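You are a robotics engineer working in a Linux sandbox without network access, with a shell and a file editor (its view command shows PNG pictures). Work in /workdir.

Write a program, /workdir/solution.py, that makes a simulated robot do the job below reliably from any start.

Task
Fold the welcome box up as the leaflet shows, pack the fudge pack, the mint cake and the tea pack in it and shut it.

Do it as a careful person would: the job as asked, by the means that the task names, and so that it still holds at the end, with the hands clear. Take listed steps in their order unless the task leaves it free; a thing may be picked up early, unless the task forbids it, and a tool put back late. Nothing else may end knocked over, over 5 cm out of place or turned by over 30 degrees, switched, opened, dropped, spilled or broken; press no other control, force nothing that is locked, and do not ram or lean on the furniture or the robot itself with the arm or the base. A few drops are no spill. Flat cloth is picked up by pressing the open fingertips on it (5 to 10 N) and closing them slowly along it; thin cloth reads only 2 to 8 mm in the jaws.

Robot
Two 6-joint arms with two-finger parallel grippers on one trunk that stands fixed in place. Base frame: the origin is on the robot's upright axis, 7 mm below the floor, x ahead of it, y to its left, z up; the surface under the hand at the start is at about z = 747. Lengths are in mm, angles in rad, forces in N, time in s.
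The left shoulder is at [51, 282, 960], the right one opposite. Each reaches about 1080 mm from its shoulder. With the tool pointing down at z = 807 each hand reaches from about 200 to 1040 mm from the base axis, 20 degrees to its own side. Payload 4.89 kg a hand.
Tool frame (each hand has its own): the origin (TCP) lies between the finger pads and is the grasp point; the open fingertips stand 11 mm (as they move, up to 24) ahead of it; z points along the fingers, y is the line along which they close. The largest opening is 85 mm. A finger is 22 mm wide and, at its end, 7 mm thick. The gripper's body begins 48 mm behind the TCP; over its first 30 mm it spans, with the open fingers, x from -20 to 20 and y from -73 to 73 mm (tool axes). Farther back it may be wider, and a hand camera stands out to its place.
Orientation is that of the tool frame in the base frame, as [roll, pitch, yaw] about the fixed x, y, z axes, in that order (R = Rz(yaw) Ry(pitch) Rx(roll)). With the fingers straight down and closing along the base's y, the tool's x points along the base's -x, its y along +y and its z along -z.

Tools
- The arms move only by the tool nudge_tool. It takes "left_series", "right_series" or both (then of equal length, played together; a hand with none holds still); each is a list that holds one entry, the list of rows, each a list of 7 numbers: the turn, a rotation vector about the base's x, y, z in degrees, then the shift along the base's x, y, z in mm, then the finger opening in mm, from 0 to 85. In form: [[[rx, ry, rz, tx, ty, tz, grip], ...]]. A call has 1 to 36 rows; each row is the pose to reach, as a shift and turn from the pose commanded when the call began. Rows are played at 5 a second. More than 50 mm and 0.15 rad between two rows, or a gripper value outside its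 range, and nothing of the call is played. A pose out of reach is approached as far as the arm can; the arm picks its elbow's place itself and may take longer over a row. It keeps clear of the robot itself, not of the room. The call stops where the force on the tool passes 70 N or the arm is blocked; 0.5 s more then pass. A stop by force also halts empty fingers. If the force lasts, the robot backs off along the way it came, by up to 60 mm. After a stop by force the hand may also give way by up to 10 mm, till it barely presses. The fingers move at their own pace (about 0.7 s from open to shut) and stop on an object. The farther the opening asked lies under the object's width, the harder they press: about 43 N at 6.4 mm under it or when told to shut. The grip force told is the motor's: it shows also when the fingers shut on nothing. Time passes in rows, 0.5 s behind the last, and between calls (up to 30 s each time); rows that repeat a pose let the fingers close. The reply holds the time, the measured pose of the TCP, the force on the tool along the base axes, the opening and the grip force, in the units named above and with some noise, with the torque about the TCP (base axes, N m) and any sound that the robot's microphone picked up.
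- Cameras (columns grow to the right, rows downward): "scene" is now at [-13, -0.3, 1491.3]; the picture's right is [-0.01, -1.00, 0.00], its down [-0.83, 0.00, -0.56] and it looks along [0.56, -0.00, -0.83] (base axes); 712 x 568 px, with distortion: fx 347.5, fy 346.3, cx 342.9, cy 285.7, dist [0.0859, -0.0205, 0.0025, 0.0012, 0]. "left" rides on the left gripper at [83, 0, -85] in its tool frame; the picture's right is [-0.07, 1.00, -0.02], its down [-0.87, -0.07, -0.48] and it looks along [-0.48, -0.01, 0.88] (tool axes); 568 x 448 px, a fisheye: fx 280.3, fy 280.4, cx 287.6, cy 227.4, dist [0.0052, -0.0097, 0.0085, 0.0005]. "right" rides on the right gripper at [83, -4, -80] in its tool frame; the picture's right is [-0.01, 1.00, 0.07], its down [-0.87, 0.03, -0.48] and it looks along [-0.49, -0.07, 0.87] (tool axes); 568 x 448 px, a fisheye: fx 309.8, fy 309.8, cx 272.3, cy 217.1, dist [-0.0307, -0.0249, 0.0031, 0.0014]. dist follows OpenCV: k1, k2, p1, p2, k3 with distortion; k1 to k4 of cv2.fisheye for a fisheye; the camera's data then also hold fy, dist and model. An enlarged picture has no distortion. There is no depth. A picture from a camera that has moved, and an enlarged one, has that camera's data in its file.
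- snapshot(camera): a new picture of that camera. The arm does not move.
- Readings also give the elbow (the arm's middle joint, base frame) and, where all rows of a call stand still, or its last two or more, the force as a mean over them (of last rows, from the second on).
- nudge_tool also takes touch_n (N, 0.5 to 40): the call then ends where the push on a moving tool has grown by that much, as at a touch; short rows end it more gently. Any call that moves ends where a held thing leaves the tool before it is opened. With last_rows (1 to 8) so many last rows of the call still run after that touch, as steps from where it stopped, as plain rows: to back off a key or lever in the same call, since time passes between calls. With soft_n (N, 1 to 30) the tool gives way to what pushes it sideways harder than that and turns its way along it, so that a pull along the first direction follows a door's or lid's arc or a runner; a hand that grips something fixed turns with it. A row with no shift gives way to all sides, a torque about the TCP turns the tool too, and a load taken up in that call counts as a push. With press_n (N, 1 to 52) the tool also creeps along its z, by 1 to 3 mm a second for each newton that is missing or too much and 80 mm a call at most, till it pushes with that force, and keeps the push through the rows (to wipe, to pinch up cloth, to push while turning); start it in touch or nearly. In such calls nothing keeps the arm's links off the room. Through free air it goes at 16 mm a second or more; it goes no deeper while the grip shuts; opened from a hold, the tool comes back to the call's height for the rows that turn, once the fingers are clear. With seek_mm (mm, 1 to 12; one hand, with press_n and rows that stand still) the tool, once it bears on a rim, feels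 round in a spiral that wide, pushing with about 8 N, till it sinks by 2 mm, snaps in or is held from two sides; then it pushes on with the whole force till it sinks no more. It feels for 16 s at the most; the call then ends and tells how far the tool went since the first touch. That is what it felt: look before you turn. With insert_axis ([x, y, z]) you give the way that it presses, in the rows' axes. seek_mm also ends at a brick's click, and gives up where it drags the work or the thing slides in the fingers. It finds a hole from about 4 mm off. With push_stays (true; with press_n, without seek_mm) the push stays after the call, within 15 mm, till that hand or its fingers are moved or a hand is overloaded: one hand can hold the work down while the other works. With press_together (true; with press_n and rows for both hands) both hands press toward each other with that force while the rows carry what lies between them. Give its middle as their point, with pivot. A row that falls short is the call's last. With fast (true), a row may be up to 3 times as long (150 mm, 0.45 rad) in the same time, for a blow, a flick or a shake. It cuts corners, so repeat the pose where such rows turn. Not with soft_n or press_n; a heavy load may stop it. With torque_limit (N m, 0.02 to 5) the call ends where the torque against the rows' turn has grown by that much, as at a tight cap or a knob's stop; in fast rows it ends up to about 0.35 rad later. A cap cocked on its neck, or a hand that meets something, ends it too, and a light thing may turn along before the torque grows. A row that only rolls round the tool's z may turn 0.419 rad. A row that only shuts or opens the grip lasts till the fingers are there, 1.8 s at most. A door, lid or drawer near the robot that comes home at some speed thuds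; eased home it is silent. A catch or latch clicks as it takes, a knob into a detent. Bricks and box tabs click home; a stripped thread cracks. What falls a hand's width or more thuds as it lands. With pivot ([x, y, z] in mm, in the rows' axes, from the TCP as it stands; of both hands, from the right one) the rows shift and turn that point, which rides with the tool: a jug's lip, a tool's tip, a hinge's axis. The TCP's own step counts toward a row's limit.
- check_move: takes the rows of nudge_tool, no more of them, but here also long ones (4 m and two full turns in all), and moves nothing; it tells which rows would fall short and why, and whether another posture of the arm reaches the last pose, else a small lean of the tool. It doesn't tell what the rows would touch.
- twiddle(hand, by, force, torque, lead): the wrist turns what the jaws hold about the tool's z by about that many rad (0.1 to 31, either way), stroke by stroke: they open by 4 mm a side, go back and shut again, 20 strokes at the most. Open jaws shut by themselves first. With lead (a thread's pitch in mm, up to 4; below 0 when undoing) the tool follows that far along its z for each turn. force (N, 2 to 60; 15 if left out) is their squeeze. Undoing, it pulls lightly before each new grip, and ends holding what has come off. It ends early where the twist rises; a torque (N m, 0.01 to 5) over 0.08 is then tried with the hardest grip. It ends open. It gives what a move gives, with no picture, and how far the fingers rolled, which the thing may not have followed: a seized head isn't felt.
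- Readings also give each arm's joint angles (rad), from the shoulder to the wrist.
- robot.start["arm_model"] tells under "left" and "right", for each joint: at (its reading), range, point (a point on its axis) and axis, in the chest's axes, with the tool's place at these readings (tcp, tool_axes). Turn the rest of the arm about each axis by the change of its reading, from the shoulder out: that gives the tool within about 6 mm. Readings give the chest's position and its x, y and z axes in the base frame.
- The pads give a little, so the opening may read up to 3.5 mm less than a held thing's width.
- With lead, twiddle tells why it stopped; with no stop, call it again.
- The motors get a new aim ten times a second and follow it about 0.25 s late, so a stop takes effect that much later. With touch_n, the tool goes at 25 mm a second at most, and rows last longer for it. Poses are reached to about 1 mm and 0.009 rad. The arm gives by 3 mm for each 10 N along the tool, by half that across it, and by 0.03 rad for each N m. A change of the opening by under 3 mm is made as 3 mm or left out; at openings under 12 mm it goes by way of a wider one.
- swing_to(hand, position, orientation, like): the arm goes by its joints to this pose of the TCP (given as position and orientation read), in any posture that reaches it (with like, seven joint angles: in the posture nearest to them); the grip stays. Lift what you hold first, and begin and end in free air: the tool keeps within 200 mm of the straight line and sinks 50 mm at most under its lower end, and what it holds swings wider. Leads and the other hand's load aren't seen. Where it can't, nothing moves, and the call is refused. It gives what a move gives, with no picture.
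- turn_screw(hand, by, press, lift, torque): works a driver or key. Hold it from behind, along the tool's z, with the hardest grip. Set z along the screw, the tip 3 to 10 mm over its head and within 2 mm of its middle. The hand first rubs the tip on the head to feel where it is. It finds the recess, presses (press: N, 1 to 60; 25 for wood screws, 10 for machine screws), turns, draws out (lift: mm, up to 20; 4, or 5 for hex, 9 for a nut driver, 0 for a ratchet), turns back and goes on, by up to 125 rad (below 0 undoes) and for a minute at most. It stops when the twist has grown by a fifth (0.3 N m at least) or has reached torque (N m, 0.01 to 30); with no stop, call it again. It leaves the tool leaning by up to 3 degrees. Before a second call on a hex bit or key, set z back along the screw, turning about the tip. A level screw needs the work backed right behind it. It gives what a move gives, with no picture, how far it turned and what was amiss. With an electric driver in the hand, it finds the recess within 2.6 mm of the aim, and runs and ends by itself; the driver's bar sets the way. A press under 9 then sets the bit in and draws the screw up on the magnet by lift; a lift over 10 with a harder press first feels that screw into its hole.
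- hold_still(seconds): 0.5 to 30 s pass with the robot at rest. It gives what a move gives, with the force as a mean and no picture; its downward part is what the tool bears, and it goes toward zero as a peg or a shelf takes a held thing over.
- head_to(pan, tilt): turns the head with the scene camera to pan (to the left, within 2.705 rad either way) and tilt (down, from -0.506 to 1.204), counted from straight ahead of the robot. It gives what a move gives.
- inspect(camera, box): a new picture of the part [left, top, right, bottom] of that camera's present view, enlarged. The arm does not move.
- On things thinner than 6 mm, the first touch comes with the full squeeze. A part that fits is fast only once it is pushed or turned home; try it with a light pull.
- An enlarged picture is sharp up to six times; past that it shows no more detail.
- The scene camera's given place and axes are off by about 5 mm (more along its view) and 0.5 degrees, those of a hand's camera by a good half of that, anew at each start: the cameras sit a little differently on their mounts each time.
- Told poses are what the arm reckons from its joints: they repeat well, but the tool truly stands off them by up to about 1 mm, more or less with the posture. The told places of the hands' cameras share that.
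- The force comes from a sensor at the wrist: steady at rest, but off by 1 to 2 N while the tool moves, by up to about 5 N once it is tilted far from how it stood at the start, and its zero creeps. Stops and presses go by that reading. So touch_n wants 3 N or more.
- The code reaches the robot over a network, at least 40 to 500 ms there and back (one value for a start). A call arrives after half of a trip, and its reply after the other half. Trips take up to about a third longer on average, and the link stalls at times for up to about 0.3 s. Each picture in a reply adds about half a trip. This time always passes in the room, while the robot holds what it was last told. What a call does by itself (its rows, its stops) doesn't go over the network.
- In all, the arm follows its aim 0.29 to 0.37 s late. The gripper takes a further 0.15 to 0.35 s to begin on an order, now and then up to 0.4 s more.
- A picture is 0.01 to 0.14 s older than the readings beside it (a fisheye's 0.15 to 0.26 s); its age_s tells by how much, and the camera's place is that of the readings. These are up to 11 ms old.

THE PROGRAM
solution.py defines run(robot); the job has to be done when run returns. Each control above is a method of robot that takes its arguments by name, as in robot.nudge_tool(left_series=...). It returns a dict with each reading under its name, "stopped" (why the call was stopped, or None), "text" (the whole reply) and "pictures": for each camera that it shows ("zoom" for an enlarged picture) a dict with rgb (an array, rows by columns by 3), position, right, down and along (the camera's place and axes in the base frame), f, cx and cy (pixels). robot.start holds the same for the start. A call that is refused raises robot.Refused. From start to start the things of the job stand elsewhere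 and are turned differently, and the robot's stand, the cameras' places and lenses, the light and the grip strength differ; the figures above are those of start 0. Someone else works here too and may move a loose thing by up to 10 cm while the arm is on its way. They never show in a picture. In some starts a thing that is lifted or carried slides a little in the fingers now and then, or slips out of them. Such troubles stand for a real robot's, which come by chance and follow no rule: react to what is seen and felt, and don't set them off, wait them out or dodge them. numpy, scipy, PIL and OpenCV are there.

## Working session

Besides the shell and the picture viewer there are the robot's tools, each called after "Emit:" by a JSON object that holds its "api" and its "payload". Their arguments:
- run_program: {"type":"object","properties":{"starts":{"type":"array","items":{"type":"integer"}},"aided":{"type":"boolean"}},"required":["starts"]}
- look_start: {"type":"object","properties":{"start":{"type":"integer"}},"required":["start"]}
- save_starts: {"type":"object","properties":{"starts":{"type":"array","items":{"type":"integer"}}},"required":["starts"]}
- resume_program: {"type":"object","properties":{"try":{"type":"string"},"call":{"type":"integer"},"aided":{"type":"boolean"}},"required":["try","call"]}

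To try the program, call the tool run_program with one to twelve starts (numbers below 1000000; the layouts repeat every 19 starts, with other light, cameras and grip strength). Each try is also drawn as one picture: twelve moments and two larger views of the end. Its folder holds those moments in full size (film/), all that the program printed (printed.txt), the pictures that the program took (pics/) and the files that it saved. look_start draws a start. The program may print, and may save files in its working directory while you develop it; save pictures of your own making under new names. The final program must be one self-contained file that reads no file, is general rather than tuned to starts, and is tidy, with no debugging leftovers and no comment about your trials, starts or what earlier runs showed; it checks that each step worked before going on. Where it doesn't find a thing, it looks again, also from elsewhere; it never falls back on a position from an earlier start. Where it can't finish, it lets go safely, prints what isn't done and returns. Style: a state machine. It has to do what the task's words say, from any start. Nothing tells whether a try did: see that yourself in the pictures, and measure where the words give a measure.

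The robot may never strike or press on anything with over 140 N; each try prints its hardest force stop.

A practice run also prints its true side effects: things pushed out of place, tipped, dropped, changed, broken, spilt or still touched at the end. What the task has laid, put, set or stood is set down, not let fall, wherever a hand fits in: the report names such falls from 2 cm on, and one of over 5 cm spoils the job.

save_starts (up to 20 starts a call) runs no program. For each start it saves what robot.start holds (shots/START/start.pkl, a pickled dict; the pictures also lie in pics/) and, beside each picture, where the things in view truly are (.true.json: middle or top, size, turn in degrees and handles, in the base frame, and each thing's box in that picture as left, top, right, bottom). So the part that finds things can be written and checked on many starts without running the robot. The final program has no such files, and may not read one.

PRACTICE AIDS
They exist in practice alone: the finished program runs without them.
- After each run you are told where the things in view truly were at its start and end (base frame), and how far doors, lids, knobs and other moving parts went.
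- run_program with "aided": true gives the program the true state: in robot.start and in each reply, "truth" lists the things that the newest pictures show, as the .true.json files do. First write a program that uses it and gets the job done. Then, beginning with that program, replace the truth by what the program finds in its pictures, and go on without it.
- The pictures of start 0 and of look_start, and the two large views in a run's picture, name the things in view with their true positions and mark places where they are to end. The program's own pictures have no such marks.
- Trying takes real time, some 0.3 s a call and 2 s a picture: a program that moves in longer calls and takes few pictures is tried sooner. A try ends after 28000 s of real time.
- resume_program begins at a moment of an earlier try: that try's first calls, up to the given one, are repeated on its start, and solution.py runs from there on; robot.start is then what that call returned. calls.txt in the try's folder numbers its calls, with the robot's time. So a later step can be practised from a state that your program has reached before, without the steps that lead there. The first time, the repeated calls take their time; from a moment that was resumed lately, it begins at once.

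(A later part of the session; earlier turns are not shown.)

```bash
cd /workdir && cat src/20_model.py; sed -n '109,292p;333,$p' src/50_folding.py
```

```text
def box_panels():
    """The blank as name: (parent, hinge point, outward direction, outline)."""
    def oblong(u0, u1, v0, v1):
        return [(u0, v0), (u1, v0), (u1, v1), (u0, v1)]

    def mirrored(half):
        return half + [(-u, v) for u, v in half[::-1]]

    lid_start, lid_end = HALF_V + WALL, HALF_V + WALL + LID
    flap_corner = [(67 + 20 * cos(a), lid_end + FLAP - 20 + 20 * sin(a)) for a in (0, 30, 60, 90)]
    panels = {
        "floor": (None, (0, 0), (0, 1), oblong(-HALF_U, HALF_U, -HALF_V, HALF_V)),
        "front": ("floor", (0, -HALF_V), (0, -1), mirrored([(EAR_U, -HALF_V), (EAR_U, -lid_start), (11, -lid_start), (6, -118)])),
        "back": ("floor", (0, HALF_V), (0, 1), oblong(-EAR_U, EAR_U, HALF_V, lid_start)),
        "lid": ("back", (0, lid_start), (0, 1), oblong(-WING_U, WING_U, lid_start, lid_end)),
        "flap": ("lid", (0, lid_end), (0, 1), mirrored([(87, lid_end)] + flap_corner)),
    }
    for side, hand in HAND.items():
        ear = [(EAR_U, 67.5), (159.5, 67.5), (159.5, 109), (135, 122.5), (EAR_U, 125)]
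        wing = [(WING_U, 130), (103, 133), (115, 141), (128, 154), (146, 183), (146, 226), (WING_U, 246)]
        tab = [(233.5, 21), (236.5, 23), (236.5, 45), (233.5, 47), (233.5, 58), (173, 61)]
        for name, parent, hinge, outline in (
                ("front ear", "front", EAR_U, [(u, -v) for u, v in ear]),
                ("back ear", "back", EAR_U, ear),
                ("wing", "lid", WING_U, wing),
                ("outer", "floor", HALF_U, oblong(HALF_U, 166, -65.5, 65.5)),
                ("rim", f"{hand} outer", 166, oblong(166, 173, -61, 61)),
                ("inner", f"{hand} rim", 173, tab + [(u, -v) for u, v in tab[::-1]])):
            panels[f"{hand} {name}"] = (parent, (side * hinge, 0), (side, 0), [(side * u, v) for u, v in outline])
    return panels


def border(outline, spacing=7.0):
    """Points along an outline, away from its corners, and the outward normals there."""
    corners = np.array(outline, float)
    sense = np.sign(cv2.contourArea(corners.astype(np.float32), oriented=True))
    points, normals = [], []
    for a, b in zip(corners, np.roll(corners, -1, axis=0)):
        length = np.linalg.norm(b - a)
        count = int(length / spacing - 0.3)
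        points += [a + (b - a) * (k + 0.5) / count for k in range(count)]
        normals += [sense * vec(b[1] - a[1], a[0] - b[0]) / length] * count
    return np.array(points), np.array(normals)


PANELS = box_panels()
BORDERS = {name: border(panel[3]) for name, panel in PANELS.items()}


class Box:
    """Where the box stands and how far each of its creases is folded, in degrees."""

    def __init__(self, frame, folds=None):
        self.frame = frame
        self.folds = {name: 0.0 for name in PANELS} | (folds or {})

    def folded(self, folds):
        return Box(self.frame, self.folds | folds)

    def moved(self, dx, dy, turned, dz=0.0):
        return Box(Frame(*self.frame.origin + vec(dx, dy, dz), self.frame.heading + turned), self.folds)

    def placements(self):
        """Axes and origin that take each panel from the flat drawing to the base frame."""
        placed = {None: (self.frame.axes, self.frame.to_base([0, 0, MID]))}
        for name, (parent, hinge, (out_u, out_v), _) in PANELS.items():
            axes, origin = placed[parent]
            cross = np.array([[0, 0, -out_u], [0, 0, -out_v], [out_u, out_v, 0]])
            fold = np.eye(3) + sin(self.folds[name]) * cross + (1 - cos(self.folds[name])) * cross @ cross
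            placed[name] = axes @ fold, origin + axes @ (np.eye(3) - fold)[:, :2] @ hinge
        return placed

    def outlines(self):
        placed = self.placements()
        return {name: panel[3] @ placed[name][0][:, :2].T + placed[name][1] for name, panel in PANELS.items()}

    def edges(self, eye):
        """Round the face that each panel turns to the eye: rows of [point, outward, along]."""
        placed, rows = self.placements(), []
        for name, (spots, outward) in BORDERS.items():
            axes, origin = placed[name]
            face = axes[:, 2] * MID * np.sign((eye - origin) @ axes[:, 2])
            plane = axes[:, :2].T
            rows.append(np.stack([spots @ plane + origin + face, outward @ plane, outward[:, ::-1] * (1, -1) @ plane], 1))
        return np.concatenate(rows)
    def pry_lid(self, side=RIGHT):
        arms, pose = self.arms, self.box.pose
        slant, radius = WING_SLANT, 112.0
        normal = vec(side * sin(slant), cos(slant), 0)

        def edge(angle, bite, ground):
            spot = vec(side * 111, HALF_V + WALL + radius * cos(angle) + MID * sin(angle), ground + radius * sin(angle))
            inward = vec(normal[0], normal[1] * cos(angle), normal[1] * sin(angle))
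            return pose(*(spot + normal * PAD_HALF_WIDTH - inward * bite), spin=-side * slant)

        self.reach_for({-side: pose(side * 30, 25, 20, lean=-side * 30, spin=-side * 90), side: edge(0, -6, 10)})
        ground = self.land(side)
        self.bear_down(-side, 28)
        arms.move(side, edge(0, -6, ground), edge(0, 4, ground), speed=25)
        arms.move(side, *[edge(a, 4, ground) for a in steps(1, 36, 2)])
        arms.wait(2)
        arms.move(side, edge(24, 3, ground), edge(14, 0, ground), edge(12, -8, ground), speed=80)

    def wing_edge(self, side, angle, overlap, clear=0.0):
        """The finger behind the far edge of a wing while the lid stands at this angle."""
        v = HALF_V + WING_CHORD * cos(angle) + MID * sin(angle) + PAD_HALF_WIDTH * cos(WING_SLANT) + clear
        return self.box.pose(side * 115, v, WING_CHORD * sin(angle) - overlap, spin=-side * WING_SLANT * max(cos(angle), 0),
                             lean=side * np.interp(angle, [15, 50], [0, 20]))

    def lift_back_wall(self, side=RIGHT):
        arms = self.arms
        arms.move(side, self.wing_edge(side, 7, 19, 9), self.wing_edge(side, 7, 19), speed=40)
        arms.move(side, *[self.wing_edge(side, a, np.interp(a, [20, 75], [19, 12])) for a in steps(8, 75, 2.5)])
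        arms.wait(2)
        arms.move(side, *[self.wing_edge(side, a, 15) for a in (62, 50, 38)], self.wing_edge(side, 24, 22))

    def stand_back_wall(self, side=RIGHT):
        arms, pose = self.arms, self.box.pose
        self.travel({-side: self.on_side_wall(-side)}, 25)
        self.bear_down(-side, 28)

        def on_wall(angle, reach=48.0, u=10.0, pitch=-22.0, spin=90.0):
            return pose(side * u, HALF_V + PAD_HALF_WIDTH + reach * cos(angle) + MID * sin(angle),
                        MID + reach * sin(angle) - MID * cos(angle) + 1, pitch=pitch, spin=side * spin)

        def before_flap(angle, clear=0.0):
            return pose(-side * 40, 12 + (LID + FLAP) * cos(angle) - PAD_HALF_WIDTH - clear,
                        36 + (LID + FLAP) * sin(angle) - np.interp(angle, [115, 160], [16, 26]), lean=-side * 10, spin=-side * 90)

        arms.move(side, *[self.wing_edge(side, a, np.interp(a, [40, 90], [22, 16])) for a in steps(26, 112, 6)],
                  on_wall(118, 150, 90, -10, 20), on_wall(122, 110, 50, -12, 45), on_wall(126, 50, 10, -15, 90),
                  *[on_wall(a) for a in steps(134, 162, 8)])
        arms.wait(2)
        round_wing = [pose(-side * 205, -5, 45, lean=-side * 14, spin=-side * 90), pose(-side * 205, -195, 80, lean=-side * 10, spin=-side * 90)]
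        arms.move(-side, *round_wing, before_flap(162, 20), *[before_flap(a) for a in steps(162, 122, 3.5)])
        arms.wait(2)
        arms.move(-side, before_flap(126, 30), before_flap(130, 90), *round_wing[::-1], self.on_side_wall(-side))
        arms.shift(-side, (0, 0, -20), speed=40)
        arms.move(side, *[on_wall(a, pitch=np.interp(a, [100, 140], [-36, -22])) for a in steps(145, 105, 8)],
                  self.behind_box(side, 30, 100), self.behind_box(side, 215, 100))
        self.withdraw(60)

    def behind_box(self, side, u, v):
        upright = self.box.pose(side * u, v, 45, lean=side * 30, spin=side * 90)
        return self.box.swung(upright, (side * u, v, 45), (-38, 0, 0))

    def hold_floor(self, holder, other_pose, newtons):
        """One hand comes in from its side and leans on the floor; the other waits."""
        gate = self.box.pose(holder * 225, -10, 110, lean=holder * 15, pitch=6, spin=holder * 90)
        self.approach({holder: [gate, self.on_floor(holder, 90), self.on_floor(holder)], -holder: self.over(-holder, other_pose, 110)[1:]})
        self.bear_down(holder, newtons)

    def fold_ears(self, side, ends):
        arms, pose = self.arms, self.box.pose
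        self.hold_floor(-side, pose(side * 200, 0, 50, lean=side * 55), 22)
        for end in ends:
            def finger(u, v, w=22.0):
                return pose(side * u, end * v, w, lean=side * 55, pitch=max(0, 8 * end))

            def sweep(angle):
                return finger(EAR_U + 42 * cos(angle) + MID * sin(angle) + 5,
                              HALF_V + 1 - 42 * sin(angle) + MID * cos(angle) + PAD_HALF_WIDTH * np.clip(2 * cos(angle), -1, 1))

            arms.move(side, finger(185, 0, 40), finger(182, 112, 40), finger(152, 112, 36), finger(143, 112), *[sweep(a) for a in steps(-12, 168, 12)])
            arms.wait(1.5)
            arms.move(side, *[sweep(a) for a in steps(140, 80, 20)], finger(150, 10, 36), finger(185, 10, 40))
        self.withdraw()

    def square_front_wall(self, side=RIGHT):
        arms, pose = self.arms, self.box.pose
        arms.move(side, pose(side * 130, -110, 80), pose(side * 70, -110, 45))
        arms.move(side, *[pose(side * 70, -(HALF_V + MID + PAD_HALF_WIDTH - 2), 45)] * 2, speed=50)
        arms.move(side, pose(side * 70, -110, 45), pose(side * 130, -110, 80), pose(side * 225, 20, 60, spin=side * 90))

    def square_back_wall(self, side=RIGHT):
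        arms = self.arms
        arms.move(side, self.behind_box(side, 215, 102), self.behind_box(side, 30, 102))
        arms.move(side, *[self.behind_box(side, 30, 72.5)] * 2, speed=50)
        arms.move(side, self.behind_box(side, 30, 100), self.behind_box(side, 215, 100))

    def pry_side_wall(self, side):
        arms, pose = self.arms, self.box.pose
        radius = 64.5

        def edge(angle, bite, ground):
            u = HALF_U + SIDE_LENGTH - radius + PAD_HALF_WIDTH + (radius - bite) * cos(angle) + MID * sin(angle)
            return pose(side * u, 0, ground + (radius - bite) * sin(angle) + MID * (1 - cos(angle)), spin=side * 90)

        arms.move(side, edge(0, -6, 10))
        ground = self.land(side)
        arms.move(side, edge(0, -6, ground), edge(0, 5.5, ground), speed=25)
        arms.move(side, *[edge(a, np.interp(a, [35, 60], [5.5, 4]), ground) for a in steps(2, 60, 3)])
        arms.wait(1.5)
        arms.move(side, edge(45, 2, ground), edge(30, -1, ground), edge(20, -10, ground), speed=80)

    def lift_side_wall(self, side):
        arms, pose = self.arms, self.box.pose

        def edge(angle, clear=0.0):
            u = HALF_U + SIDE_CHORD * cos(angle) + MID + PAD_HALF_WIDTH + clear
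            return pose(side * u, 0, max(2, SIDE_CHORD * sin(angle) - np.interp(angle, [25, 70], [24, 14])), spin=side * 90)

        arms.move(side, edge(0, 8), edge(12, 2), speed=50)
        arms.move(side, *[edge(a) for a in steps(15, 92, 3)])
        arms.move(side, edge(75), edge(55), edge(40), edge(30, 10))

    def crease_rim(self, side):
        def corner(u, w, lean=0.0):
            return self.box.pose(side * (u + PAD_HALF_WIDTH * cos(lean)), 0, w - PAD_HALF_WIDTH * sin(lean),
                                 lean=side * lean, spin=side * 90)

        def behind_wall(angle):
            return corner(HALF_U + 57 * cos(angle) + MID * sin(angle), MID + 57 * sin(angle), np.interp(angle, [55, 90], [32, 0]))

        arms = self.arms
        arms.move(side, corner(225, 30, 32), corner(190, 30, 32), *[behind_wall(a) for a in steps(30, 89, 5)])
        arms.move(side, corner(105.5, 76), corner(97, 76), corner(90, 74), corner(86, 69), corner(85, 65), corner(87, 57), speed=15)
        arms.wait(4)
        arms.move(side, corner(100, 78), corner(120, 70), corner(160, 55), corner(205, 70))

    def astride(self, side, u, w, lean, gap):
        """Jaws across a side wall, with the outer fingertip at u, w."""
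        return self.box.pose(side * (u - gap / 2 * cos(lean)), 0, w + gap / 2 * sin(lean), lean=side * lean, gap=gap)

    def roll_side_wall(self, side):
        """One finger stands the outer wall up while the other takes the inner wall down."""
        arms, grip_height = self.arms, 30.0

        def behind_wall(angle):
            return self.astride(side, HALF_U + 36 * cos(angle) + MID * sin(angle), 36 * sin(angle), np.interp(angle, [72, 96], [48, 54]), 85)

        def pinching(angle):
            outer = HALF_U + MID - np.interp(angle, [185, 215], [3, 0])
            reach = np.interp(angle, [175, 205, 245], [44, 50, 56])
            across = outer - (96 + reach * cos(angle) + MID * sin(angle))
            height = RIM + np.interp(angle, [180, 230, 255, 270], [3, 0, 0, 2]) + reach * sin(angle) - MID * cos(angle)
            rise = max(height - grip_height, 0)
            return self.astride(side, outer, height - rise, np.degrees(np.arctan2(rise, across)), np.hypot(across, rise))

        arms.move(side, self.astride(side, 235, 70, 20, 40), self.astride(side, 190, 55, 48, 85), *[behind_wall(a) for a in steps(30, 95, 6)])
        arms.move(side, *[pinching(a) for a in (150, 160, 170, 180)], speed=30)
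        for angles in (steps(185, 215, 5), steps(220, 245, 5)):
            arms.move(side, *[pinching(a) for a in angles])
            if arms.read(side, "finger_gap") > arms.aim[side][6] + 5:
                raise StepFailed("the inner wall is caught")
        arms.move(side, *[pinching(a) for a in steps(248, 260, 3)])
        pinched, eased = self.astride(side, 103, 10.5, 0, 6), self.astride(side, 101, 17.5, 0, 0)
        arms.move(side, *[pinching(a) for a in steps(263, 270, 3)], pinched, pinched)
        for _ in range(3):
            if arms.read(side, "finger_gap") > 11.5:
                arms.move(side, *[eased] * 4, *[pinched] * 3)
        arms.move(side, *[self.astride(side, 115, 12, 0, 30)] * 4)
        arms.move(side, self.astride(side, 115, 85, 0, 30))

    def seat_rim(self, side):
        above = self.box.pose(side * 99, 0, 80)
        self.arms.move(side, above, above)
        self.bear_down(side, 22)
        self.arms.wait(3)
        height = self.place(side)[2]
        self.arms.move(side, above)
        return height

    def on_rim(self, side):
        return self.box.pose(side * 104, -10, 82, lean=side * 25, spin=side * 90)

    def beside_box(self, side):
        return self.box.pose(side * 225, -20, 130, lean=side * 25, spin=side * 90)


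    def crease_flap(self, side=RIGHT):
        arms = self.arms
        self.approach({-side: [self.beside_box(-side), *self.over(-side, self.on_rim(-side), 100)[1:]]})
        self.bear_down(-side, 25)
        self.travel({side: self.on_flap(side, 0, 36)}, 275)
        arms.move(side, *[self.on_flap(side, 0)] * 6)
        self.check_pinch(side)
        arms.move(side, *[self.on_flap(side, a) for a in steps(6, 84, 6)])
        arms.wait(7)
        self.check_pinch(side)
        arms.move(side, *[self.on_flap(side, a) for a in steps(78, 48, 6)])
        arms.move(side, *[self.on_flap(side, 48, 24)] * 4, self.on_flap(side, 48, 24, 55))
        arms.move_both({side: [self.box.pose(side * 170, -20, 260, lean=side * 15, spin=side * 90)],
                        -side: [self.box.pose(-side * 170, -20, 260, lean=-side * 15, spin=-side * 90)]})

    def fold_wings(self, side, wings, lid):
        """Both hands fold the wings and lower the lid; the hand of this side then keeps it down."""
        arms, pose = self.arms, self.box.pose

        def paths(states):
            return {hand: [self.on_wing(hand, np.interp(share, [0, 1], [wings[hand], 96]), *rest) for share, *rest in states] for hand in HAND}

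        self.approach(paths([(0, lid, 36, 110), (0, lid, 36, 35), (0, lid, 36)]))
        arms.move_both(paths([(0, lid)] * 6))
        self.check_pinch(*HAND)
        arms.move_both(paths([(share, lid) for share in steps(0.06, 1, 0.065)]))
        arms.wait(1)
        arms.move_both(paths([(1, angle) for angle in steps(lid + 4, 52, 4)]))
        arms.wait(3)
        self.check_pinch(*HAND)
        let_go = [(92, 52, 16)] * 4 + [(92, 52, 16, 33)]
        arms.move(side, *[self.on_wing(side, *state) for state in let_go], pose(side * 170, -60, 120, pitch=45))
        self.hold_lid(side)
        arms.move(-side, *[self.on_wing(-side, *state) for state in let_go], pose(-side * 165, -70, 110, pitch=50))

    def hold_lid(self, side):
        beside = self.box.pose(side * 160, 75, 125, lean=side * 15, pitch=-30, spin=side * 90, gap=70)
        self.arms.move(side, beside, self.on_lid(side, 52, 30), self.on_lid(side, 52, 8), self.on_lid(side, 52))

    def on_lid(self, side, angle, clear=0.0):
        """Jaws astride the lid's hinge: one finger on the lid, one behind the back wall."""
        rear = vec(HALF_V + MID + 0.5, 42)
        front = vec(HALF_V - 55 * sin(angle) + MID * cos(angle), RIM + 55 * cos(angle) + MID * sin(angle))
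        pitch = np.degrees(np.arctan2(front[1] - rear[1], rear[0] - front[0]))
        middle = (front + rear) / 2 + (clear + PAD_HALF_WIDTH * sin(28)) * vec(sin(pitch), cos(pitch))
        tips = vec(side * 15, *middle)
        leaning = self.box.pose(*tips, lean=side * 28, spin=side * 90, gap=np.linalg.norm(front - rear))
        return self.box.swung(leaning, tips, (-pitch, 0, 0))

    def before_flap(self, side, lid, fold, reach=42.0):
        droop = fold + lid - 90
        v = HALF_V - LID * sin(lid) - reach * cos(droop) - MID * sin(droop)
        w = RIM + LID * cos(lid) - reach * sin(droop) + MID * cos(droop)
        return self.box.pose(-side * 15, v - PAD_HALF_WIDTH * cos(15), w - PAD_HALF_WIDTH * sin(15), pitch=15)

    def tuck_flap(self, side=LEFT):
        arms, pose = self.arms, self.box.pose
        arms.move(-side, *[self.on_lid(-side, a) for a in (55, 57)])
        arms.move(side, pose(side * 150, -95, 175, pitch=20))
        arms.move(side, self.before_flap(side, 57, 10) + vec(0, 0, 20, 0, 0, 0, 0), *[self.before_flap(side, 57, a) for a in steps(20, 70, 6)])
        arms.move(side, *[self.before_flap(side, 57, a) for a in steps(75, 110, 6)])
        angles = steps(59, 69, 2)
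        arms.move_both({side: [self.before_flap(side, a, 110, np.interp(a, [57, 69], [42, 32])) for a in angles],
                        -side: [self.on_lid(-side, a) for a in angles]})
        arms.move(side, pose(-side * 15, -100, 85, pitch=15), pose(side * 160, -110, 120))
        arms.move(-side, *[self.on_lid(-side, a) for a in steps(71, 90, 2)])
        arms.wait(8)
        arms.move(-side, self.on_lid(-side, 90, 15))
        self.withdraw(130)

    def press_lid(self, side=RIGHT):
        arms, pose = self.arms, self.box.pose
        self.travel({side: pose(0, -48, 95)}, 130)
        arms.move(side, pose(0, -48, 63.5), touch_n=12)
        arms.wait(6)
        arms.move(side, pose(0, -48, 95), speed=60)
        self.withdraw()
```

```bash
cd /workdir && wc -l src/*.py && cat src/10_motion.py src/20_model.py
```

```text
  201 src/10_motion.py
   87 src/20_model.py
  422 src/30_sight.py
  107 src/40_site.py
  410 src/50_folding.py
  160 src/55_packing.py
  386 src/60_job.py
 1773 total
import itertools
import re
from collections import Counter
from contextlib import contextmanager

import cv2
import numpy as np
from scipy import ndimage, optimize
from scipy.spatial.transform import Rotation

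# The box's own frame has u to the right, v from the front wall to the lid and
# w up from the table, with its origin under the middle of the floor.
LEFT, RIGHT = -1, 1
HAND = {LEFT: "left", RIGHT: "right"}
TOOL_DOWN = np.diag([-1.0, 1.0, -1.0])
PAD_HALF_WIDTH = 11.0
MM_PER_N = 0.36

CARD = 3.0
MID = CARD / 2
HALF_U, HALF_V, WALL = 103.0, 64.0, 63.0
EAR_U, WING_U = 100.0, 92.0
SIDE_LENGTH, LID, FLAP = 130.5, 124.5, 57.0
RIM = MID + WALL


class StepFailed(Exception):
    """A step did not come out as it should."""


def vec(*values):
    return np.array(values, float)


def cos(degrees):
    return np.cos(np.radians(degrees))


def sin(degrees):
    return np.sin(np.radians(degrees))


def turn(rotvec_degrees):
    return Rotation.from_rotvec(rotvec_degrees, degrees=True).as_matrix()


def steps(first, last, step):
    """Evenly spaced values from first to last, at most step apart."""
    return np.linspace(first, last, int(np.ceil(abs(last - first) / step)) + 1)


def tip_reach(gap):
    """How far the fingertips stand ahead of the TCP at this opening."""
    return np.sqrt(57.5 ** 2 - (gap / 2 - 5.5) ** 2) - 33.0


def tool_axes(pose):
    return turn([pose[3], pose[4], 0]) @ turn([0, 0, pose[5]]) @ TOOL_DOWN


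def tcp_of(pose):
    return pose[:3] - tool_axes(pose)[:, 2] * tip_reach(pose[6])


def pose_of(tips, axes, gap):
    tilt = Rotation.align_vectors([axes[:, 2]], [[0, 0, -1]])[0]
    spun = tilt.as_matrix().T @ axes @ TOOL_DOWN
    return vec(*tips, *tilt.as_rotvec(degrees=True)[:2], np.degrees(np.arctan2(spun[1, 0], spun[0, 0])), gap)


def rest_pose(side, table):
    return vec(420, -side * 400, table + 300, 0, 0, side * 45, 0)


class Frame:
    """A level frame on the table; with heading 0 its v axis is the base's x."""

    def __init__(self, x, y, z, heading):
        self.origin = vec(x, y, z)
        self.heading = heading
        self.axes = turn([0, 0, heading - 90])

    def to_base(self, points):
        return np.asarray(points, float) @ self.axes.T + self.origin

    def from_base(self, points):
        return (np.asarray(points, float) - self.origin) @ self.axes

    def pose(self, u, v, w, lean=0.0, pitch=0.0, spin=0.0, gap=0.0):
        """A hand pose: the wrist leans to +u by lean and to -v by pitch.

        With no spin the jaws close along u and the camera is on the -v side.
        """
        tilt = self.axes @ vec(pitch, lean, 0)
        return vec(*self.to_base([u, v, w]), tilt[0], tilt[1], self.heading + spin, gap)

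    def swung(self, pose, pivot, rotvec):
        """The pose turned about a pivot; the pivot and the turn are in this frame."""
        rotation, centre = turn(self.axes @ np.asarray(rotvec, float)), self.to_base(pivot)
        return pose_of(centre + rotation @ (pose[:3] - centre), rotation @ tool_axes(pose), pose[6])


class Arms:
    """Moves the hands through poses [fingertips x y z, tilt x y, spin, gap]."""

    def __init__(self, robot):
        self.robot = robot
        self.reply = robot.start
        self.carrying = False
        self.aim = {side: self.measured(side) for side in HAND}

    def read(self, side, what):
        return np.array(self.reply[f"{HAND[side]}_{what}"], float)

    def measured(self, side):
        axes = Rotation.from_euler("xyz", self.read(side, "orientation")).as_matrix()
        gap = float(np.clip(self.read(side, "finger_gap"), 0, 85))
        return pose_of(self.read(side, "position") + axes[:, 2] * tip_reach(gap), axes, gap)

    def move(self, side, *poses, **options):
        return self.move_both({side: list(poses)}, **options)

    def move_both(self, paths, speed=220.0, **options):
        """Plays the paths together. Returns True if a touch ended them."""
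        rows, restarts = self._rows(paths, speed), 0
        while rows:
            batch = rows[:36]
            series = {f"{HAND[side]}_series": [[self._row(side, row[side]) for row in batch]] for side in paths}
            self.reply = self.robot.nudge_tool(**series, **options)
            stopped = self.reply["stopped"] or ("out of reach" in self.reply["text"] and "a pose is out of reach")
            if not stopped:
                self.aim.update(batch[-1])
                rows = rows[36:]
                continue
            touched = "touch_n" in options and "as was asked" in stopped
            unloaded = "left the tool" in stopped and not self.carrying and restarts < 6
            told = re.search(r"row (\d+)", self.reply["text"])
            row = min(int(told.group(1)), len(batch)) if told else len(batch)
            self._take_stop(batch if touched else batch[:row], touched, keep_holding=touched or unloaded)
            if touched:
                return True
            if not unloaded:
                raise StepFailed(stopped)
            rows, restarts = rows[row - 1:], restarts + 1
        return False

    def _take_stop(self, batch, touched, keep_holding):
        """A stop relaxes both arms; one that was leaning on the work leans again."""
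        before = dict(self.aim)
        for side in HAND:
            line = [before[side]] + [row[side] for row in batch if side in row]
            on_line = touched and len(line) > 1
            self.aim[side] = self._nearest(side, line) if on_line else vec(*self.measured(side)[:6], line[-1][6])
        for side in set(HAND) - set(batch[0]):
            if keep_holding and np.linalg.norm((before[side] - self.aim[side])[:3]) > 3:
                self.move(side, before[side], speed=40)

    def shift(self, side, offset, **options):
        return self.move(side, self.shifted(side, offset), **options)

    def shifted(self, side, offset):
        return self.aim[side] + vec(*offset, 0, 0, 0, 0)

    def grip(self, side, gap):
        pose = vec(*self.aim[side][:6], gap)
        self.move(side, *[pose] * 6)
        return float(self.read(side, "finger_gap"))

    def can_reach(self, side, poses):
        rows = [self._row(side, pose) for pose in poses]
        return "every row is in reach" in self.robot.check_move(**{f"{HAND[side]}_series": [rows]})["text"]

    def wait(self, seconds):
        self.reply = self.robot.hold_still(seconds=seconds)

    def _rows(self, paths, speed):
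        rows, here = [], {side: self.aim[side] for side in paths}
        for index in range(max(map(len, paths.values()))):
            there = {side: path[min(index, len(path) - 1)] for side, path in paths.items()}
            count = 1
            for side in paths:
                change = there[side] - here[side]
                angle = np.hypot(np.hypot(*change[3:5]), change[5]) + 0.4 * min(np.hypot(*change[3:5]), abs(change[5]))
                count = max(count, int(np.ceil(max(np.linalg.norm(change[:3]) * 5 / speed, angle / 8.4))))
            for k in range(1, count + 1):
                rows.append({side: here[side] + (there[side] - here[side]) * k / count for side in paths})
            here = there
        return rows

    def _row(self, side, pose):
        start = self.aim[side]
        rotation = Rotation.from_matrix(tool_axes(pose) @ tool_axes(start).T).as_rotvec(degrees=True)
        return [float(x) for x in (*rotation, *(tcp_of(pose) - tcp_of(start)), np.clip(pose[6], 0, 85))]

    def _nearest(self, side, line):
        """The pose on the commanded line at which the hand has stopped."""
        tips, options = self.measured(side)[:3], []
        for a, b in zip(line, line[1:]):
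            way = (b - a)[:3]
            options.append(a + (b - a) * np.clip((tips - a[:3]) @ way / (way @ way + 1e-9), 0, 1))
        return min(options, key=lambda pose: np.linalg.norm(pose[:3] - tips))


def box_panels():
    """The blank as name: (parent, hinge point, outward direction, outline)."""
    def oblong(u0, u1, v0, v1):
        return [(u0, v0), (u1, v0), (u1, v1), (u0, v1)]

    def mirrored(half):
        return half + [(-u, v) for u, v in half[::-1]]

    lid_start, lid_end = HALF_V + WALL, HALF_V + WALL + LID
    flap_corner = [(67 + 20 * cos(a), lid_end + FLAP - 20 + 20 * sin(a)) for a in (0, 30, 60, 90)]
    panels = {
        "floor": (None, (0, 0), (0, 1), oblong(-HALF_U, HALF_U, -HALF_V, HALF_V)),
        "front": ("floor", (0, -HALF_V), (0, -1), mirrored([(EAR_U, -HALF_V), (EAR_U, -lid_start), (11, -lid_start), (6, -118)])),
        "back": ("floor", (0, HALF_V), (0, 1), oblong(-EAR_U, EAR_U, HALF_V, lid_start)),
        "lid": ("back", (0, lid_start), (0, 1), oblong(-WING_U, WING_U, lid_start, lid_end)),
        "flap": ("lid", (0, lid_end), (0, 1), mirrored([(87, lid_end)] + flap_corner)),
    }
    for side, hand in HAND.items():
        ear = [(EAR_U, 67.5), (159.5, 67.5), (159.5, 109), (135, 122.5), (EAR_U, 125)]
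        wing = [(WING_U, 130), (103, 133), (115, 141), (128, 154), (146, 183), (146, 226), (WING_U, 246)]
        tab = [(233.5, 21), (236.5, 23), (236.5, 45), (233.5, 47), (233.5, 58), (173, 61)]
        for name, parent, hinge, outline in (
                ("front ear", "front", EAR_U, [(u, -v) for u, v in ear]),
                ("back ear", "back", EAR_U, ear),
                ("wing", "lid", WING_U, wing),
                ("outer", "floor", HALF_U, oblong(HALF_U, 166, -65.5, 65.5)),
                ("rim", f"{hand} outer", 166, oblong(166, 173, -61, 61)),
                ("inner", f"{hand} rim", 173, tab + [(u, -v) for u, v in tab[::-1]])):
            panels[f"{hand} {name}"] = (parent, (side * hinge, 0), (side, 0), [(side * u, v) for u, v in outline])
    return panels


def border(outline, spacing=7.0):
    """Points along an outline, away from its corners, and the outward normals there."""
    corners = np.array(outline, float)
    sense = np.sign(cv2.contourArea(corners.astype(np.float32), oriented=True))
    points, normals = [], []
    for a, b in zip(corners, np.roll(corners, -1, axis=0)):
        length = np.linalg.norm(b - a)
        count = int(length / spacing - 0.3)
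        points += [a + (b - a) * (k + 0.5) / count for k in range(count)]
        normals += [sense * vec(b[1] - a[1], a[0] - b[0]) / length] * count
    return np.array(points), np.array(normals)


PANELS = box_panels()
BORDERS = {name: border(panel[3]) for name, panel in PANELS.items()}


class Box:
    """Where the box stands and how far each of its creases is folded, in degrees."""

    def __init__(self, frame, folds=None):
        self.frame = frame
        self.folds = {name: 0.0 for name in PANELS} | (folds or {})

    def folded(self, folds):
        return Box(self.frame, self.folds | folds)

    def moved(self, dx, dy, turned, dz=0.0):
        return Box(Frame(*self.frame.origin + vec(dx, dy, dz), self.frame.heading + turned), self.folds)

    def placements(self):
        """Axes and origin that take each panel from the flat drawing to the base frame."""
        placed = {None: (self.frame.axes, self.frame.to_base([0, 0, MID]))}
        for name, (parent, hinge, (out_u, out_v), _) in PANELS.items():
            axes, origin = placed[parent]
            cross = np.array([[0, 0, -out_u], [0, 0, -out_v], [out_u, out_v, 0]])
            fold = np.eye(3) + sin(self.folds[name]) * cross + (1 - cos(self.folds[name])) * cross @ cross
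            placed[name] = axes @ fold, origin + axes @ (np.eye(3) - fold)[:, :2] @ hinge
        return placed

    def outlines(self):
        placed = self.placements()
        return {name: panel[3] @ placed[name][0][:, :2].T + placed[name][1] for name, panel in PANELS.items()}

    def edges(self, eye):
        """Round the face that each panel turns to the eye: rows of [point, outward, along]."""
        placed, rows = self.placements(), []
        for name, (spots, outward) in BORDERS.items():
            axes, origin = placed[name]
            face = axes[:, 2] * MID * np.sign((eye - origin) @ axes[:, 2])
            plane = axes[:, :2].T
            rows.append(np.stack([spots @ plane + origin + face, outward @ plane, outward[:, ::-1] * (1, -1) @ plane], 1))
        return np.concatenate(rows)
```

```bash
cd /workdir && cat src/60_job.py && cat dev/build.sh && cat dev/main.py
```

```text
USUAL_TABLE_HEIGHT, HEAD_TILT = 745.0, 0.92
PACKED_U, FINGER_TAPER = 85.0, 0.7
LID_CREASES = ("lid", "flap", "left wing", "right wing")


def options(crease, folds):
    return [{crease: fold} for fold in folds]


class Job:
    """The state machine.

    Each state looks at the work. If its step is done it names the next state;
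    if not, it does the step and is entered again, so that the result is checked.
    """

    # state: (what it is for, how often it may act)
    STATES = {
        "find_blank": ("finding the box blank", 3),
        "choose_site": ("finding the packs", 3),
        "clear_site": ("moving the packs out of the way", 8),
        "place_blank": ("laying the blank straight", 6),
        "raise_front": ("folding the front wall up", 4),
        "raise_back": ("folding the back wall up", 4),
        "place_box": ("bringing the box within reach", 3),
        "fold_ears": ("folding the ears in", 5),
        "square_walls": ("setting the walls upright", 3),
        "roll_sides": ("rolling the side walls over", 6),
        "fill_box": ("packing the fudge pack, the mint cake and the tea pack", 14),
        "crease_flap": ("folding the tuck flap", 3),
        "shut_lid": ("shutting the lid", 4),
    }

    def __init__(self, robot):
        self.robot = robot
        self.arms = Arms(robot)
        self.eyes = Eyes(robot)
        self.box = self.site = self.view = self.view_taken_after = None
        self.in_doubt, self.tries = False, Counter()

    def run(self, state="find_blank"):
        while state != "done":
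            self.acts_left = self.STATES[state][1]
            following = None
            while following is None:
                try:
                    following = getattr(self, state)()
                except (StepFailed, self.robot.Refused) as trouble:
                    print(f"Trouble with {self.STATES[state][0]}: {trouble}")
                    self.let_go()
                if following is None and self.acts_left == 0:
                    names = list(self.STATES)
                    print("Not done:", "; ".join(self.STATES[name][0] for name in names[names.index(state):]))
                    return
                self.acts_left -= 1
            state = following
        print("The box is folded, packed and shut.")

    @property
    def hands(self):
        return Folding(self.arms, self.box.frame, self.confirm_place)

    def let_go(self):
        """Opens jaws that have shut on card and takes the hands away."""
        arms = self.arms
        arms.carrying = False
        try:
            for side in HAND:
                gap = arms.read(side, "finger_gap")
                if gap > 1.5 and arms.read(side, "grip_force") > 4:
                    arms.grip(side, gap + 18)
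            if self.box is not None:
                self.hands.withdraw(130)
        except (StepFailed, self.robot.Refused) as trouble:
            print(f"Trouble with taking the hands away: {trouble}")

    def may_act(self):
        if self.acts_left == 0:
            raise StepFailed("it still is not right")

    def look(self, *choices, creases=()):
        """Finds the box again, picks the best fit from each list of folds and measures the creases."""
        def chosen(view, box, tolerance):
            for options in choices:
                box = max(map(box.folded, options), key=lambda box: view.agreement(box, tolerance))
            return box

        def identified(box):
            box = self.view.search(chosen(self.view, box, 7), 12, 3, 4)
            return self.view.fit(chosen(self.view, self.view.fit(box), 4), creases)

        def variants(box):
            return [box] + [box.folded(folds) for options in choices for folds in options]

        if self.view_taken_after is not self.arms.reply:
            self.view, self.view_taken_after = self.eyes.close_up(variants(self.box)), self.arms.reply
        box = identified(self.box)
        if self.view.agreement(box) < 0.8:
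            wide = self.eyes.snapshot()
            box = wide.search(chosen(wide, wide.search(box, 150, 45, 10), 10), 20, 6, 4)
            self.view = self.eyes.close_up(variants(box))
            box = identified(box)
        if self.view.agreement(box) < 0.7:
            raise StepFailed("the box does not look as it should")
        self.box = box
        return box.folds

    def confirm_place(self):
        """Glances past the arms at the box. A doubt is raised once; the closer look that follows settles it."""
        view = self.eyes.snapshot()
        here, raised_before = view.agreement(self.box, 8), self.in_doubt
        self.in_doubt = here < 0.62 and view.agreement(view.search(self.box, 112, 24, 8), 8) > here + 0.15
        if self.in_doubt and not raised_before:
            raise StepFailed("the box seems to have been moved")

    def standing_fold(self, name):
        """How far the front wall or an ear is folded; 0 unless it is seen to stand."""
        fold = self.view.cut_edge(self.box, name)
        if fold is not None:
            self.box = self.box.folded({name: fold})
        return fold or 0.0

    def scan(self, found_in):
        """Looks straight ahead, and then to both sides until found_in is true of a view."""
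        found = found_in(self.eyes.snapshot())
        for pan in (0.35, -0.35):
            if not found:
                self.robot.head_to(pan=pan, tilt=HEAD_TILT)
                found = found_in(self.eyes.snapshot())
                self.robot.head_to(pan=0.0, tilt=HEAD_TILT)
                self.eyes.snapshot()
        return found

    def peek(self, side):
        """A hand camera's view of what the lid hides from the head, and the part of the table that it covers."""
        frame = self.box.frame
        for lean in (0, 20, 35):
            way = [frame.pose(side * u, v, 290, lean=side * lean, pitch=lean, spin=side * 90) for u, v in ((290, 0), (190, 170))]
            if self.arms.can_reach(side, way):
                self.arms.move(side, *way)
                break
        view, middle = self.eyes.snapshot(HAND[side]), frame.to_base([side * 170, 220, 0])[:2]
        self.hands.withdraw()
        return view, Grid(middle - (240, 190), middle + (240, 190), 2.5)

    def find_packs(self, names):
        packs = {}

        def found_in(view, grid=Grid((230, -680), (1080, 680), 2.5)):
            for name in set(names) - set(packs):
                seen = sightings(view, name, grid, self.box)[:3]
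                if len(seen) > 1 and seen[0].clarity < seen[1].clarity + 0.1 and view is self.eyes.wide:
                    seen = [pack for guess in seen for pack in sightings(self.eyes.zoom(guess.outline(), 35), name, guess.surroundings(110, 1.5), self.box)]
                    seen.sort(key=lambda pack: -pack.clarity)
                if seen:
                    packs[name] = seen[0]
            return len(packs) == len(names)

        if self.scan(found_in) or any(found_in(*self.peek(side)) for side in HAND):
            return [packs[name] for name in names]
        raise StepFailed("cannot see the " + " or the ".join(name for name in names if name not in packs))

    def spot_blank(self, view):
        blank = view.search(Box(Frame(540, 0, USUAL_TABLE_HEIGHT, 0)), 340, 180, 14)
        blank = view.fit(view.search(blank, 16, 6, 5))
        self.box = blank if view.agreement(blank, 9) > 0.7 else None
        return self.box is not None

    def find_blank(self):
        arms, eyes = self.arms, self.eyes
        arms.move_both({side: [vec(*arms.aim[side][:2], USUAL_TABLE_HEIGHT + 310, *arms.aim[side][3:]),
                               rest_pose(side, USUAL_TABLE_HEIGHT)] for side in HAND})
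        self.robot.head_to(pan=0.0, tilt=HEAD_TILT)
        if not self.scan(self.spot_blank):
            raise StepFailed("cannot see the blank")
        blank = self.box
        over, views, heights = Frame(*blank.frame.origin, 0), [], []
        for side in HAND:
            for way in (-side, side):
                arms.move(side, over.pose(way * 60, 30, 160, spin=way * 80))
                views.append((HAND[side], eyes.snapshot(HAND[side])))
            arms.move(side, over.pose(0, 0, 40, spin=side * 60))
            if not arms.shift(side, (0, 0, -80), touch_n=4):
                raise StepFailed("cannot feel the table")
            heights.append(arms.measured(side)[2] - CARD)
            arms.move(side, over.pose(0, 0, 80, spin=side * 60), rest_pose(side, heights[-1]))
        view = eyes.snapshot()
        blank = view.fit(view.search(blank.moved(0, 0, 0, np.mean(heights) - USUAL_TABLE_HEIGHT), 24, 3, 6))
        views.append(("scene", eyes.close_up([blank])))
        self.box = eyes.calibrate(views, blank)
        if min(view.agreement(self.box) for _, view in views) < 0.55:
            raise StepFailed("the blank was moved")
        return "choose_site"

    def choose_site(self):
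        packs = self.find_packs(PACKS)
        self.eyes.table = Table(self.eyes.wide, self.box, packs)
        self.site = Site(self.eyes.table, self.box.frame, packs)
        return "clear_site"

    def clear_site(self):
        packs = self.find_packs(PACKS)
        in_the_way = [pack for pack in packs if self.site.is_in_the_way(pack) and self.tries[f"{pack.name} aside"] < 2]
        if not in_the_way:
            return "place_blank"
        self.may_act()
        self.put_aside(max(in_the_way, key=lambda pack: np.linalg.norm(pack.frame.origin - self.site.erect.origin)), packs)

    def put_aside(self, pack, packs):
        side = self.site.hand_for(pack)
        spot = self.site.place_aside(pack, side, [other for other in packs if other is not pack])
        Packing(self.arms, self.eyes, self.box, side, pack).put_aside(spot)
        self.tries[f"{pack.name} aside"] += 1
        self.hands.withdraw()

    def is_at(self, goal, within):
        corners = [(-236, 0, 0), (236, 0, 0), (0, 308, 0)]
        return np.linalg.norm(self.box.frame.to_base(corners) - goal.to_base(corners), axis=1).max() < within

    def place_blank(self):
        self.look()
        frame = self.box.frame
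        if self.is_at(self.site.flat, 9 if self.acts_left > 3 else 20):
            return "raise_front"
        self.may_act()
        track = [step for step in self.site.track(frame, self.site.flat) if abs(step.heading - frame.heading) < 75]
        self.hands.slide(track, 100, -(frame.heading + track[-1].heading) / 2)
        self.box = Box(Frame(*track[-1].origin, wrapped(track[-1].heading)))

    def raise_front(self):
        outcomes = [{"front": fold, "left front ear": ears, "right front ear": ears}
                    for fold, ears in ((0, 0), (10, 0), (20, 0), (32, 0), (45, 0), (60, 0), (85, -14))]
        fold = self.look(outcomes, creases=("front",))["front"]
        if fold > 25 and self.standing_fold("front") > (85.3 if self.tries["front wall"] < 2 else 80):
            self.box = self.box.folded({"left front ear": -14, "right front ear": -14})
            return "raise_back"
        self.may_act()
        hands = self.hands
        hands.hold_for_front_wall()
        if fold < 11:
            hands.pry_front_wall()
        else:
            hands.bear_down(LEFT, 36)
        hands.stand_front_wall(161 if fold > 70 else 155)
        self.tries["front wall"] += 1
        hands.withdraw()

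    def raise_back(self):
        low = [{"back": back, "lid": lid} for back, lid in ((0, 0), (0, 12), (8, 12), (15, 12), (22, 12), (30, 12), (45, 12), (60, 12))]
        high = [{"back": back, "lid": lean - back, "left back ear": -12, "right back ear": -12} for back in (78, 88, 98) for lean in range(68, 118, 4)]
        folds = self.look(low + high, creases=("back", "left back ear", "right back ear", *LID_CREASES))
        if folds["back"] > 78:
            return "place_box"
        self.may_act()
        hands, lead = self.hands, self.site.lead
        if folds["back"] < 12:
            hands.pry_lid(lead)
            hands.lift_back_wall(lead)
        hands.stand_back_wall(lead)

    def place_box(self):
        self.look(creases=("back", *LID_CREASES))
        if self.is_at(self.site.erect, 13 if self.acts_left > 1 else 25):
            return "fold_ears"
        self.may_act()
        self.hands.slide([self.site.erect], 205, 0)
        self.box = Box(self.site.erect, self.box.folds)

    def fold_ears(self):
        ears = [f"{hand} back ear" for hand in HAND.values()]
        folds = self.look(options("back", range(70, 102, 4)), *[options(ear, (-12, 15, 40, 65, 90)) for ear in ears], creases=("back", *LID_CREASES))
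        self.standing_fold("front")
        for side, hand in HAND.items():
            seen = {-1: self.standing_fold(f"{hand} front ear"), 1: folds[f"{hand} back ear"]} if self.tries[f"{hand} ears"] else {-1: 0, 1: 0}
            ends = [end for end, fold in seen.items() if fold < 80]
            if ends:
                self.may_act()
                self.hands.fold_ears(side, ends)
                self.tries[f"{hand} ears"] += 1
                return None
        return "square_walls"

    def square_walls(self):
        back = self.look(options("back", range(70, 102, 4)), creases=("back", *LID_CREASES))["back"]
        front = self.standing_fold("front")
        if min(front, back) > 85.5 or self.acts_left == 0:
            return "roll_sides"
        hands, lead = self.hands, self.site.lead
        hands.hold_floor(-lead, self.box.frame.pose(lead * 225, 20, 60, spin=lead * 90), 22)
        if front < 87:
            hands.square_front_wall(lead)
        if back < 87:
            hands.square_back_wall(lead)
        hands.withdraw()

    def roll_sides(self):
        stages = ((0, 0, 0), (0, 1, 26), (29, 1, 26), (50, 25, 30), (55, 52, 40), (70, 55, 55), (90, 88, 92))
        creases = {side: [f"{hand} {panel}" for panel in ("outer", "rim", "inner")] for side, hand in HAND.items()}
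        folds = self.look(*[[dict(zip(names, stage)) for stage in stages] for names in creases.values()], creases=("back", *LID_CREASES))
        for side in (RIGHT, LEFT):
            outer, _, inner = (folds[name] for name in creases[side])
            if outer > 85:
                continue
            self.may_act()
            hands = self.hands
            hands.hold_floor(-side, self.box.frame.pose(side * 252, 0, 30, spin=side * 90), 33)
            if inner < 12:
                hands.pry_side_wall(side)
            if outer < 15:
                hands.lift_side_wall(side)
            hands.crease_rim(side)
            hands.roll_side_wall(side)
            hands.seat_rim(side)
            hands.withdraw()
            return None
        self.box = self.box.folded({"front": 90, "back": 90} | {name: 90 for name in PANELS if "ear" in name})
        return "fill_box"

    def fill_box(self):
        """Lays the long packs in and slides them to the side walls; the tea goes between them."""
        self.look(creases=LID_CREASES)
        known = self.eyes.known
        spans = {name: span for name, pack in known.items() if (span := find_packed(self.view, pack, self.box)) is not None}
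        missing = [name for name in PACKS if name not in spans]
        if not missing:
            return "crease_flap"
        self.may_act()
        row = sorted(spans, key=lambda name: spans[name].mean())
        taken = [spans[name] + vec(-1, 1) * FINGER_TAPER * (known[name].height - 16) for name in row]
        gaps = np.concatenate([[-WING_U], *taken, [WING_U]]).reshape(-1, 2)
        widest = 1 if len(row) == 2 and gaps[1, 1] > gaps[1, 0] else np.diff(gaps).argmax()
        for index, name in enumerate(row):
            side, width = LEFT if index < widest else RIGHT, known[name].width
            inner, goal = side * spans[name].mean() - width / 2, PACKED_U - width
            if inner < goal - 6 and index - widest in (-1, 0) and self.tries[name] < 2:
                self.tries[name] += 1
                self.hands.push_pack(side, side * max(inner - 18, side * gaps[widest].mean()), side * (goal - 12))
                return None
        self.fetch(self.find_packs(missing), gaps[widest].mean())

    def fetch(self, packs, free_u):
        pack, side = packs[0], self.site.hand_for(packs[0])
        packing = Packing(self.arms, self.eyes, self.box, side, pack)
        if packing.is_by_box():
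            u, v, _ = self.box.frame.from_base(pack.frame.origin)
            self.hands.drag_pack(side, u, v)
            return
        if not packing.can_bring_to(packing.gate()):
            self.put_aside(pack, packs)
            return
        u = free_u if pack.name == MIDDLE_PACK else 26 * np.sign(free_u or side)
        packing.put_in_box(np.clip(u, -26, 26), self.confirm_place)
        self.hands.withdraw()

    def crease_flap(self):
        self.look(creases=LID_CREASES)
        self.may_act()
        self.hands.crease_flap(self.site.lead)
        self.box = self.box.folded({"flap": 48})
        self.hands.withdraw()
        return "shut_lid"

    def shut_lid(self):
        outcomes = [{"lid": lid, "flap": flap, "left wing": wing, "right wing": wing} for lid, flap, wing in (
            (-2, 48, 0), (-2, 48, 25), (-2, 48, 50), (10, 48, 55), (10, 48, 80), (20, 48, 55), (20, 48, 80), (32, 48, 55),
            (32, 48, 85), (45, 48, 88), (90, 90, 89))]
        folds = self.look(outcomes, creases=("lid", "left wing", "right wing"))
        lid = self.view.logo_fold(self.box) or folds["lid"]
        tucked = lid > 68 and (self.view.cut_edge(self.box, "front") or 0) > 82
        if tucked and lid > 87:
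            return "done"
        self.may_act()
        hands, lead = self.hands, self.site.lead
        if lid < 40:
            hands.fold_wings(lead, {side: folds[f"{hand} wing"] for side, hand in HAND.items()}, max(lid, 0))
        elif not tucked:
            hands.hold_lid(lead)
        if not tucked:
            hands.tuck_flap(-lead)
        hands.press_lid()


def run(robot):
    Job(robot).run()
cd /workdir
python3 - "$@" <<'P' > /tmp/state.py
import sys,json,glob,base64,os,re
if len(sys.argv)>2:
    d=glob.glob(f'runs/{sys.argv[1]}')[0]
    S=json.load(open(d+'/states.json')); st=S[sys.argv[2]]; st['known']={k:S['packs'][v] for k,v in st.get('known',{}).items()}
    print('BASE=%s\nSTATE=%r'%(sys.argv[2],st))
    if os.path.exists(d+'/site.npz'): print('MAPS=%r'%base64.b64encode(open(d+'/site.npz','rb').read()))
    else: print(*re.findall(r'^MAPS=.*',open(d+'/solution.py').read(),re.M))
else: print('BASE=0\nSTATE=None')
P
cat src/*.py dev/hooks.py /tmp/state.py dev/main.py > solution.py; python3 -m py_compile solution.py; date
ORACLE=False
def main(j): j.run(STATE['state'] if STATE else 'find_blank')
```

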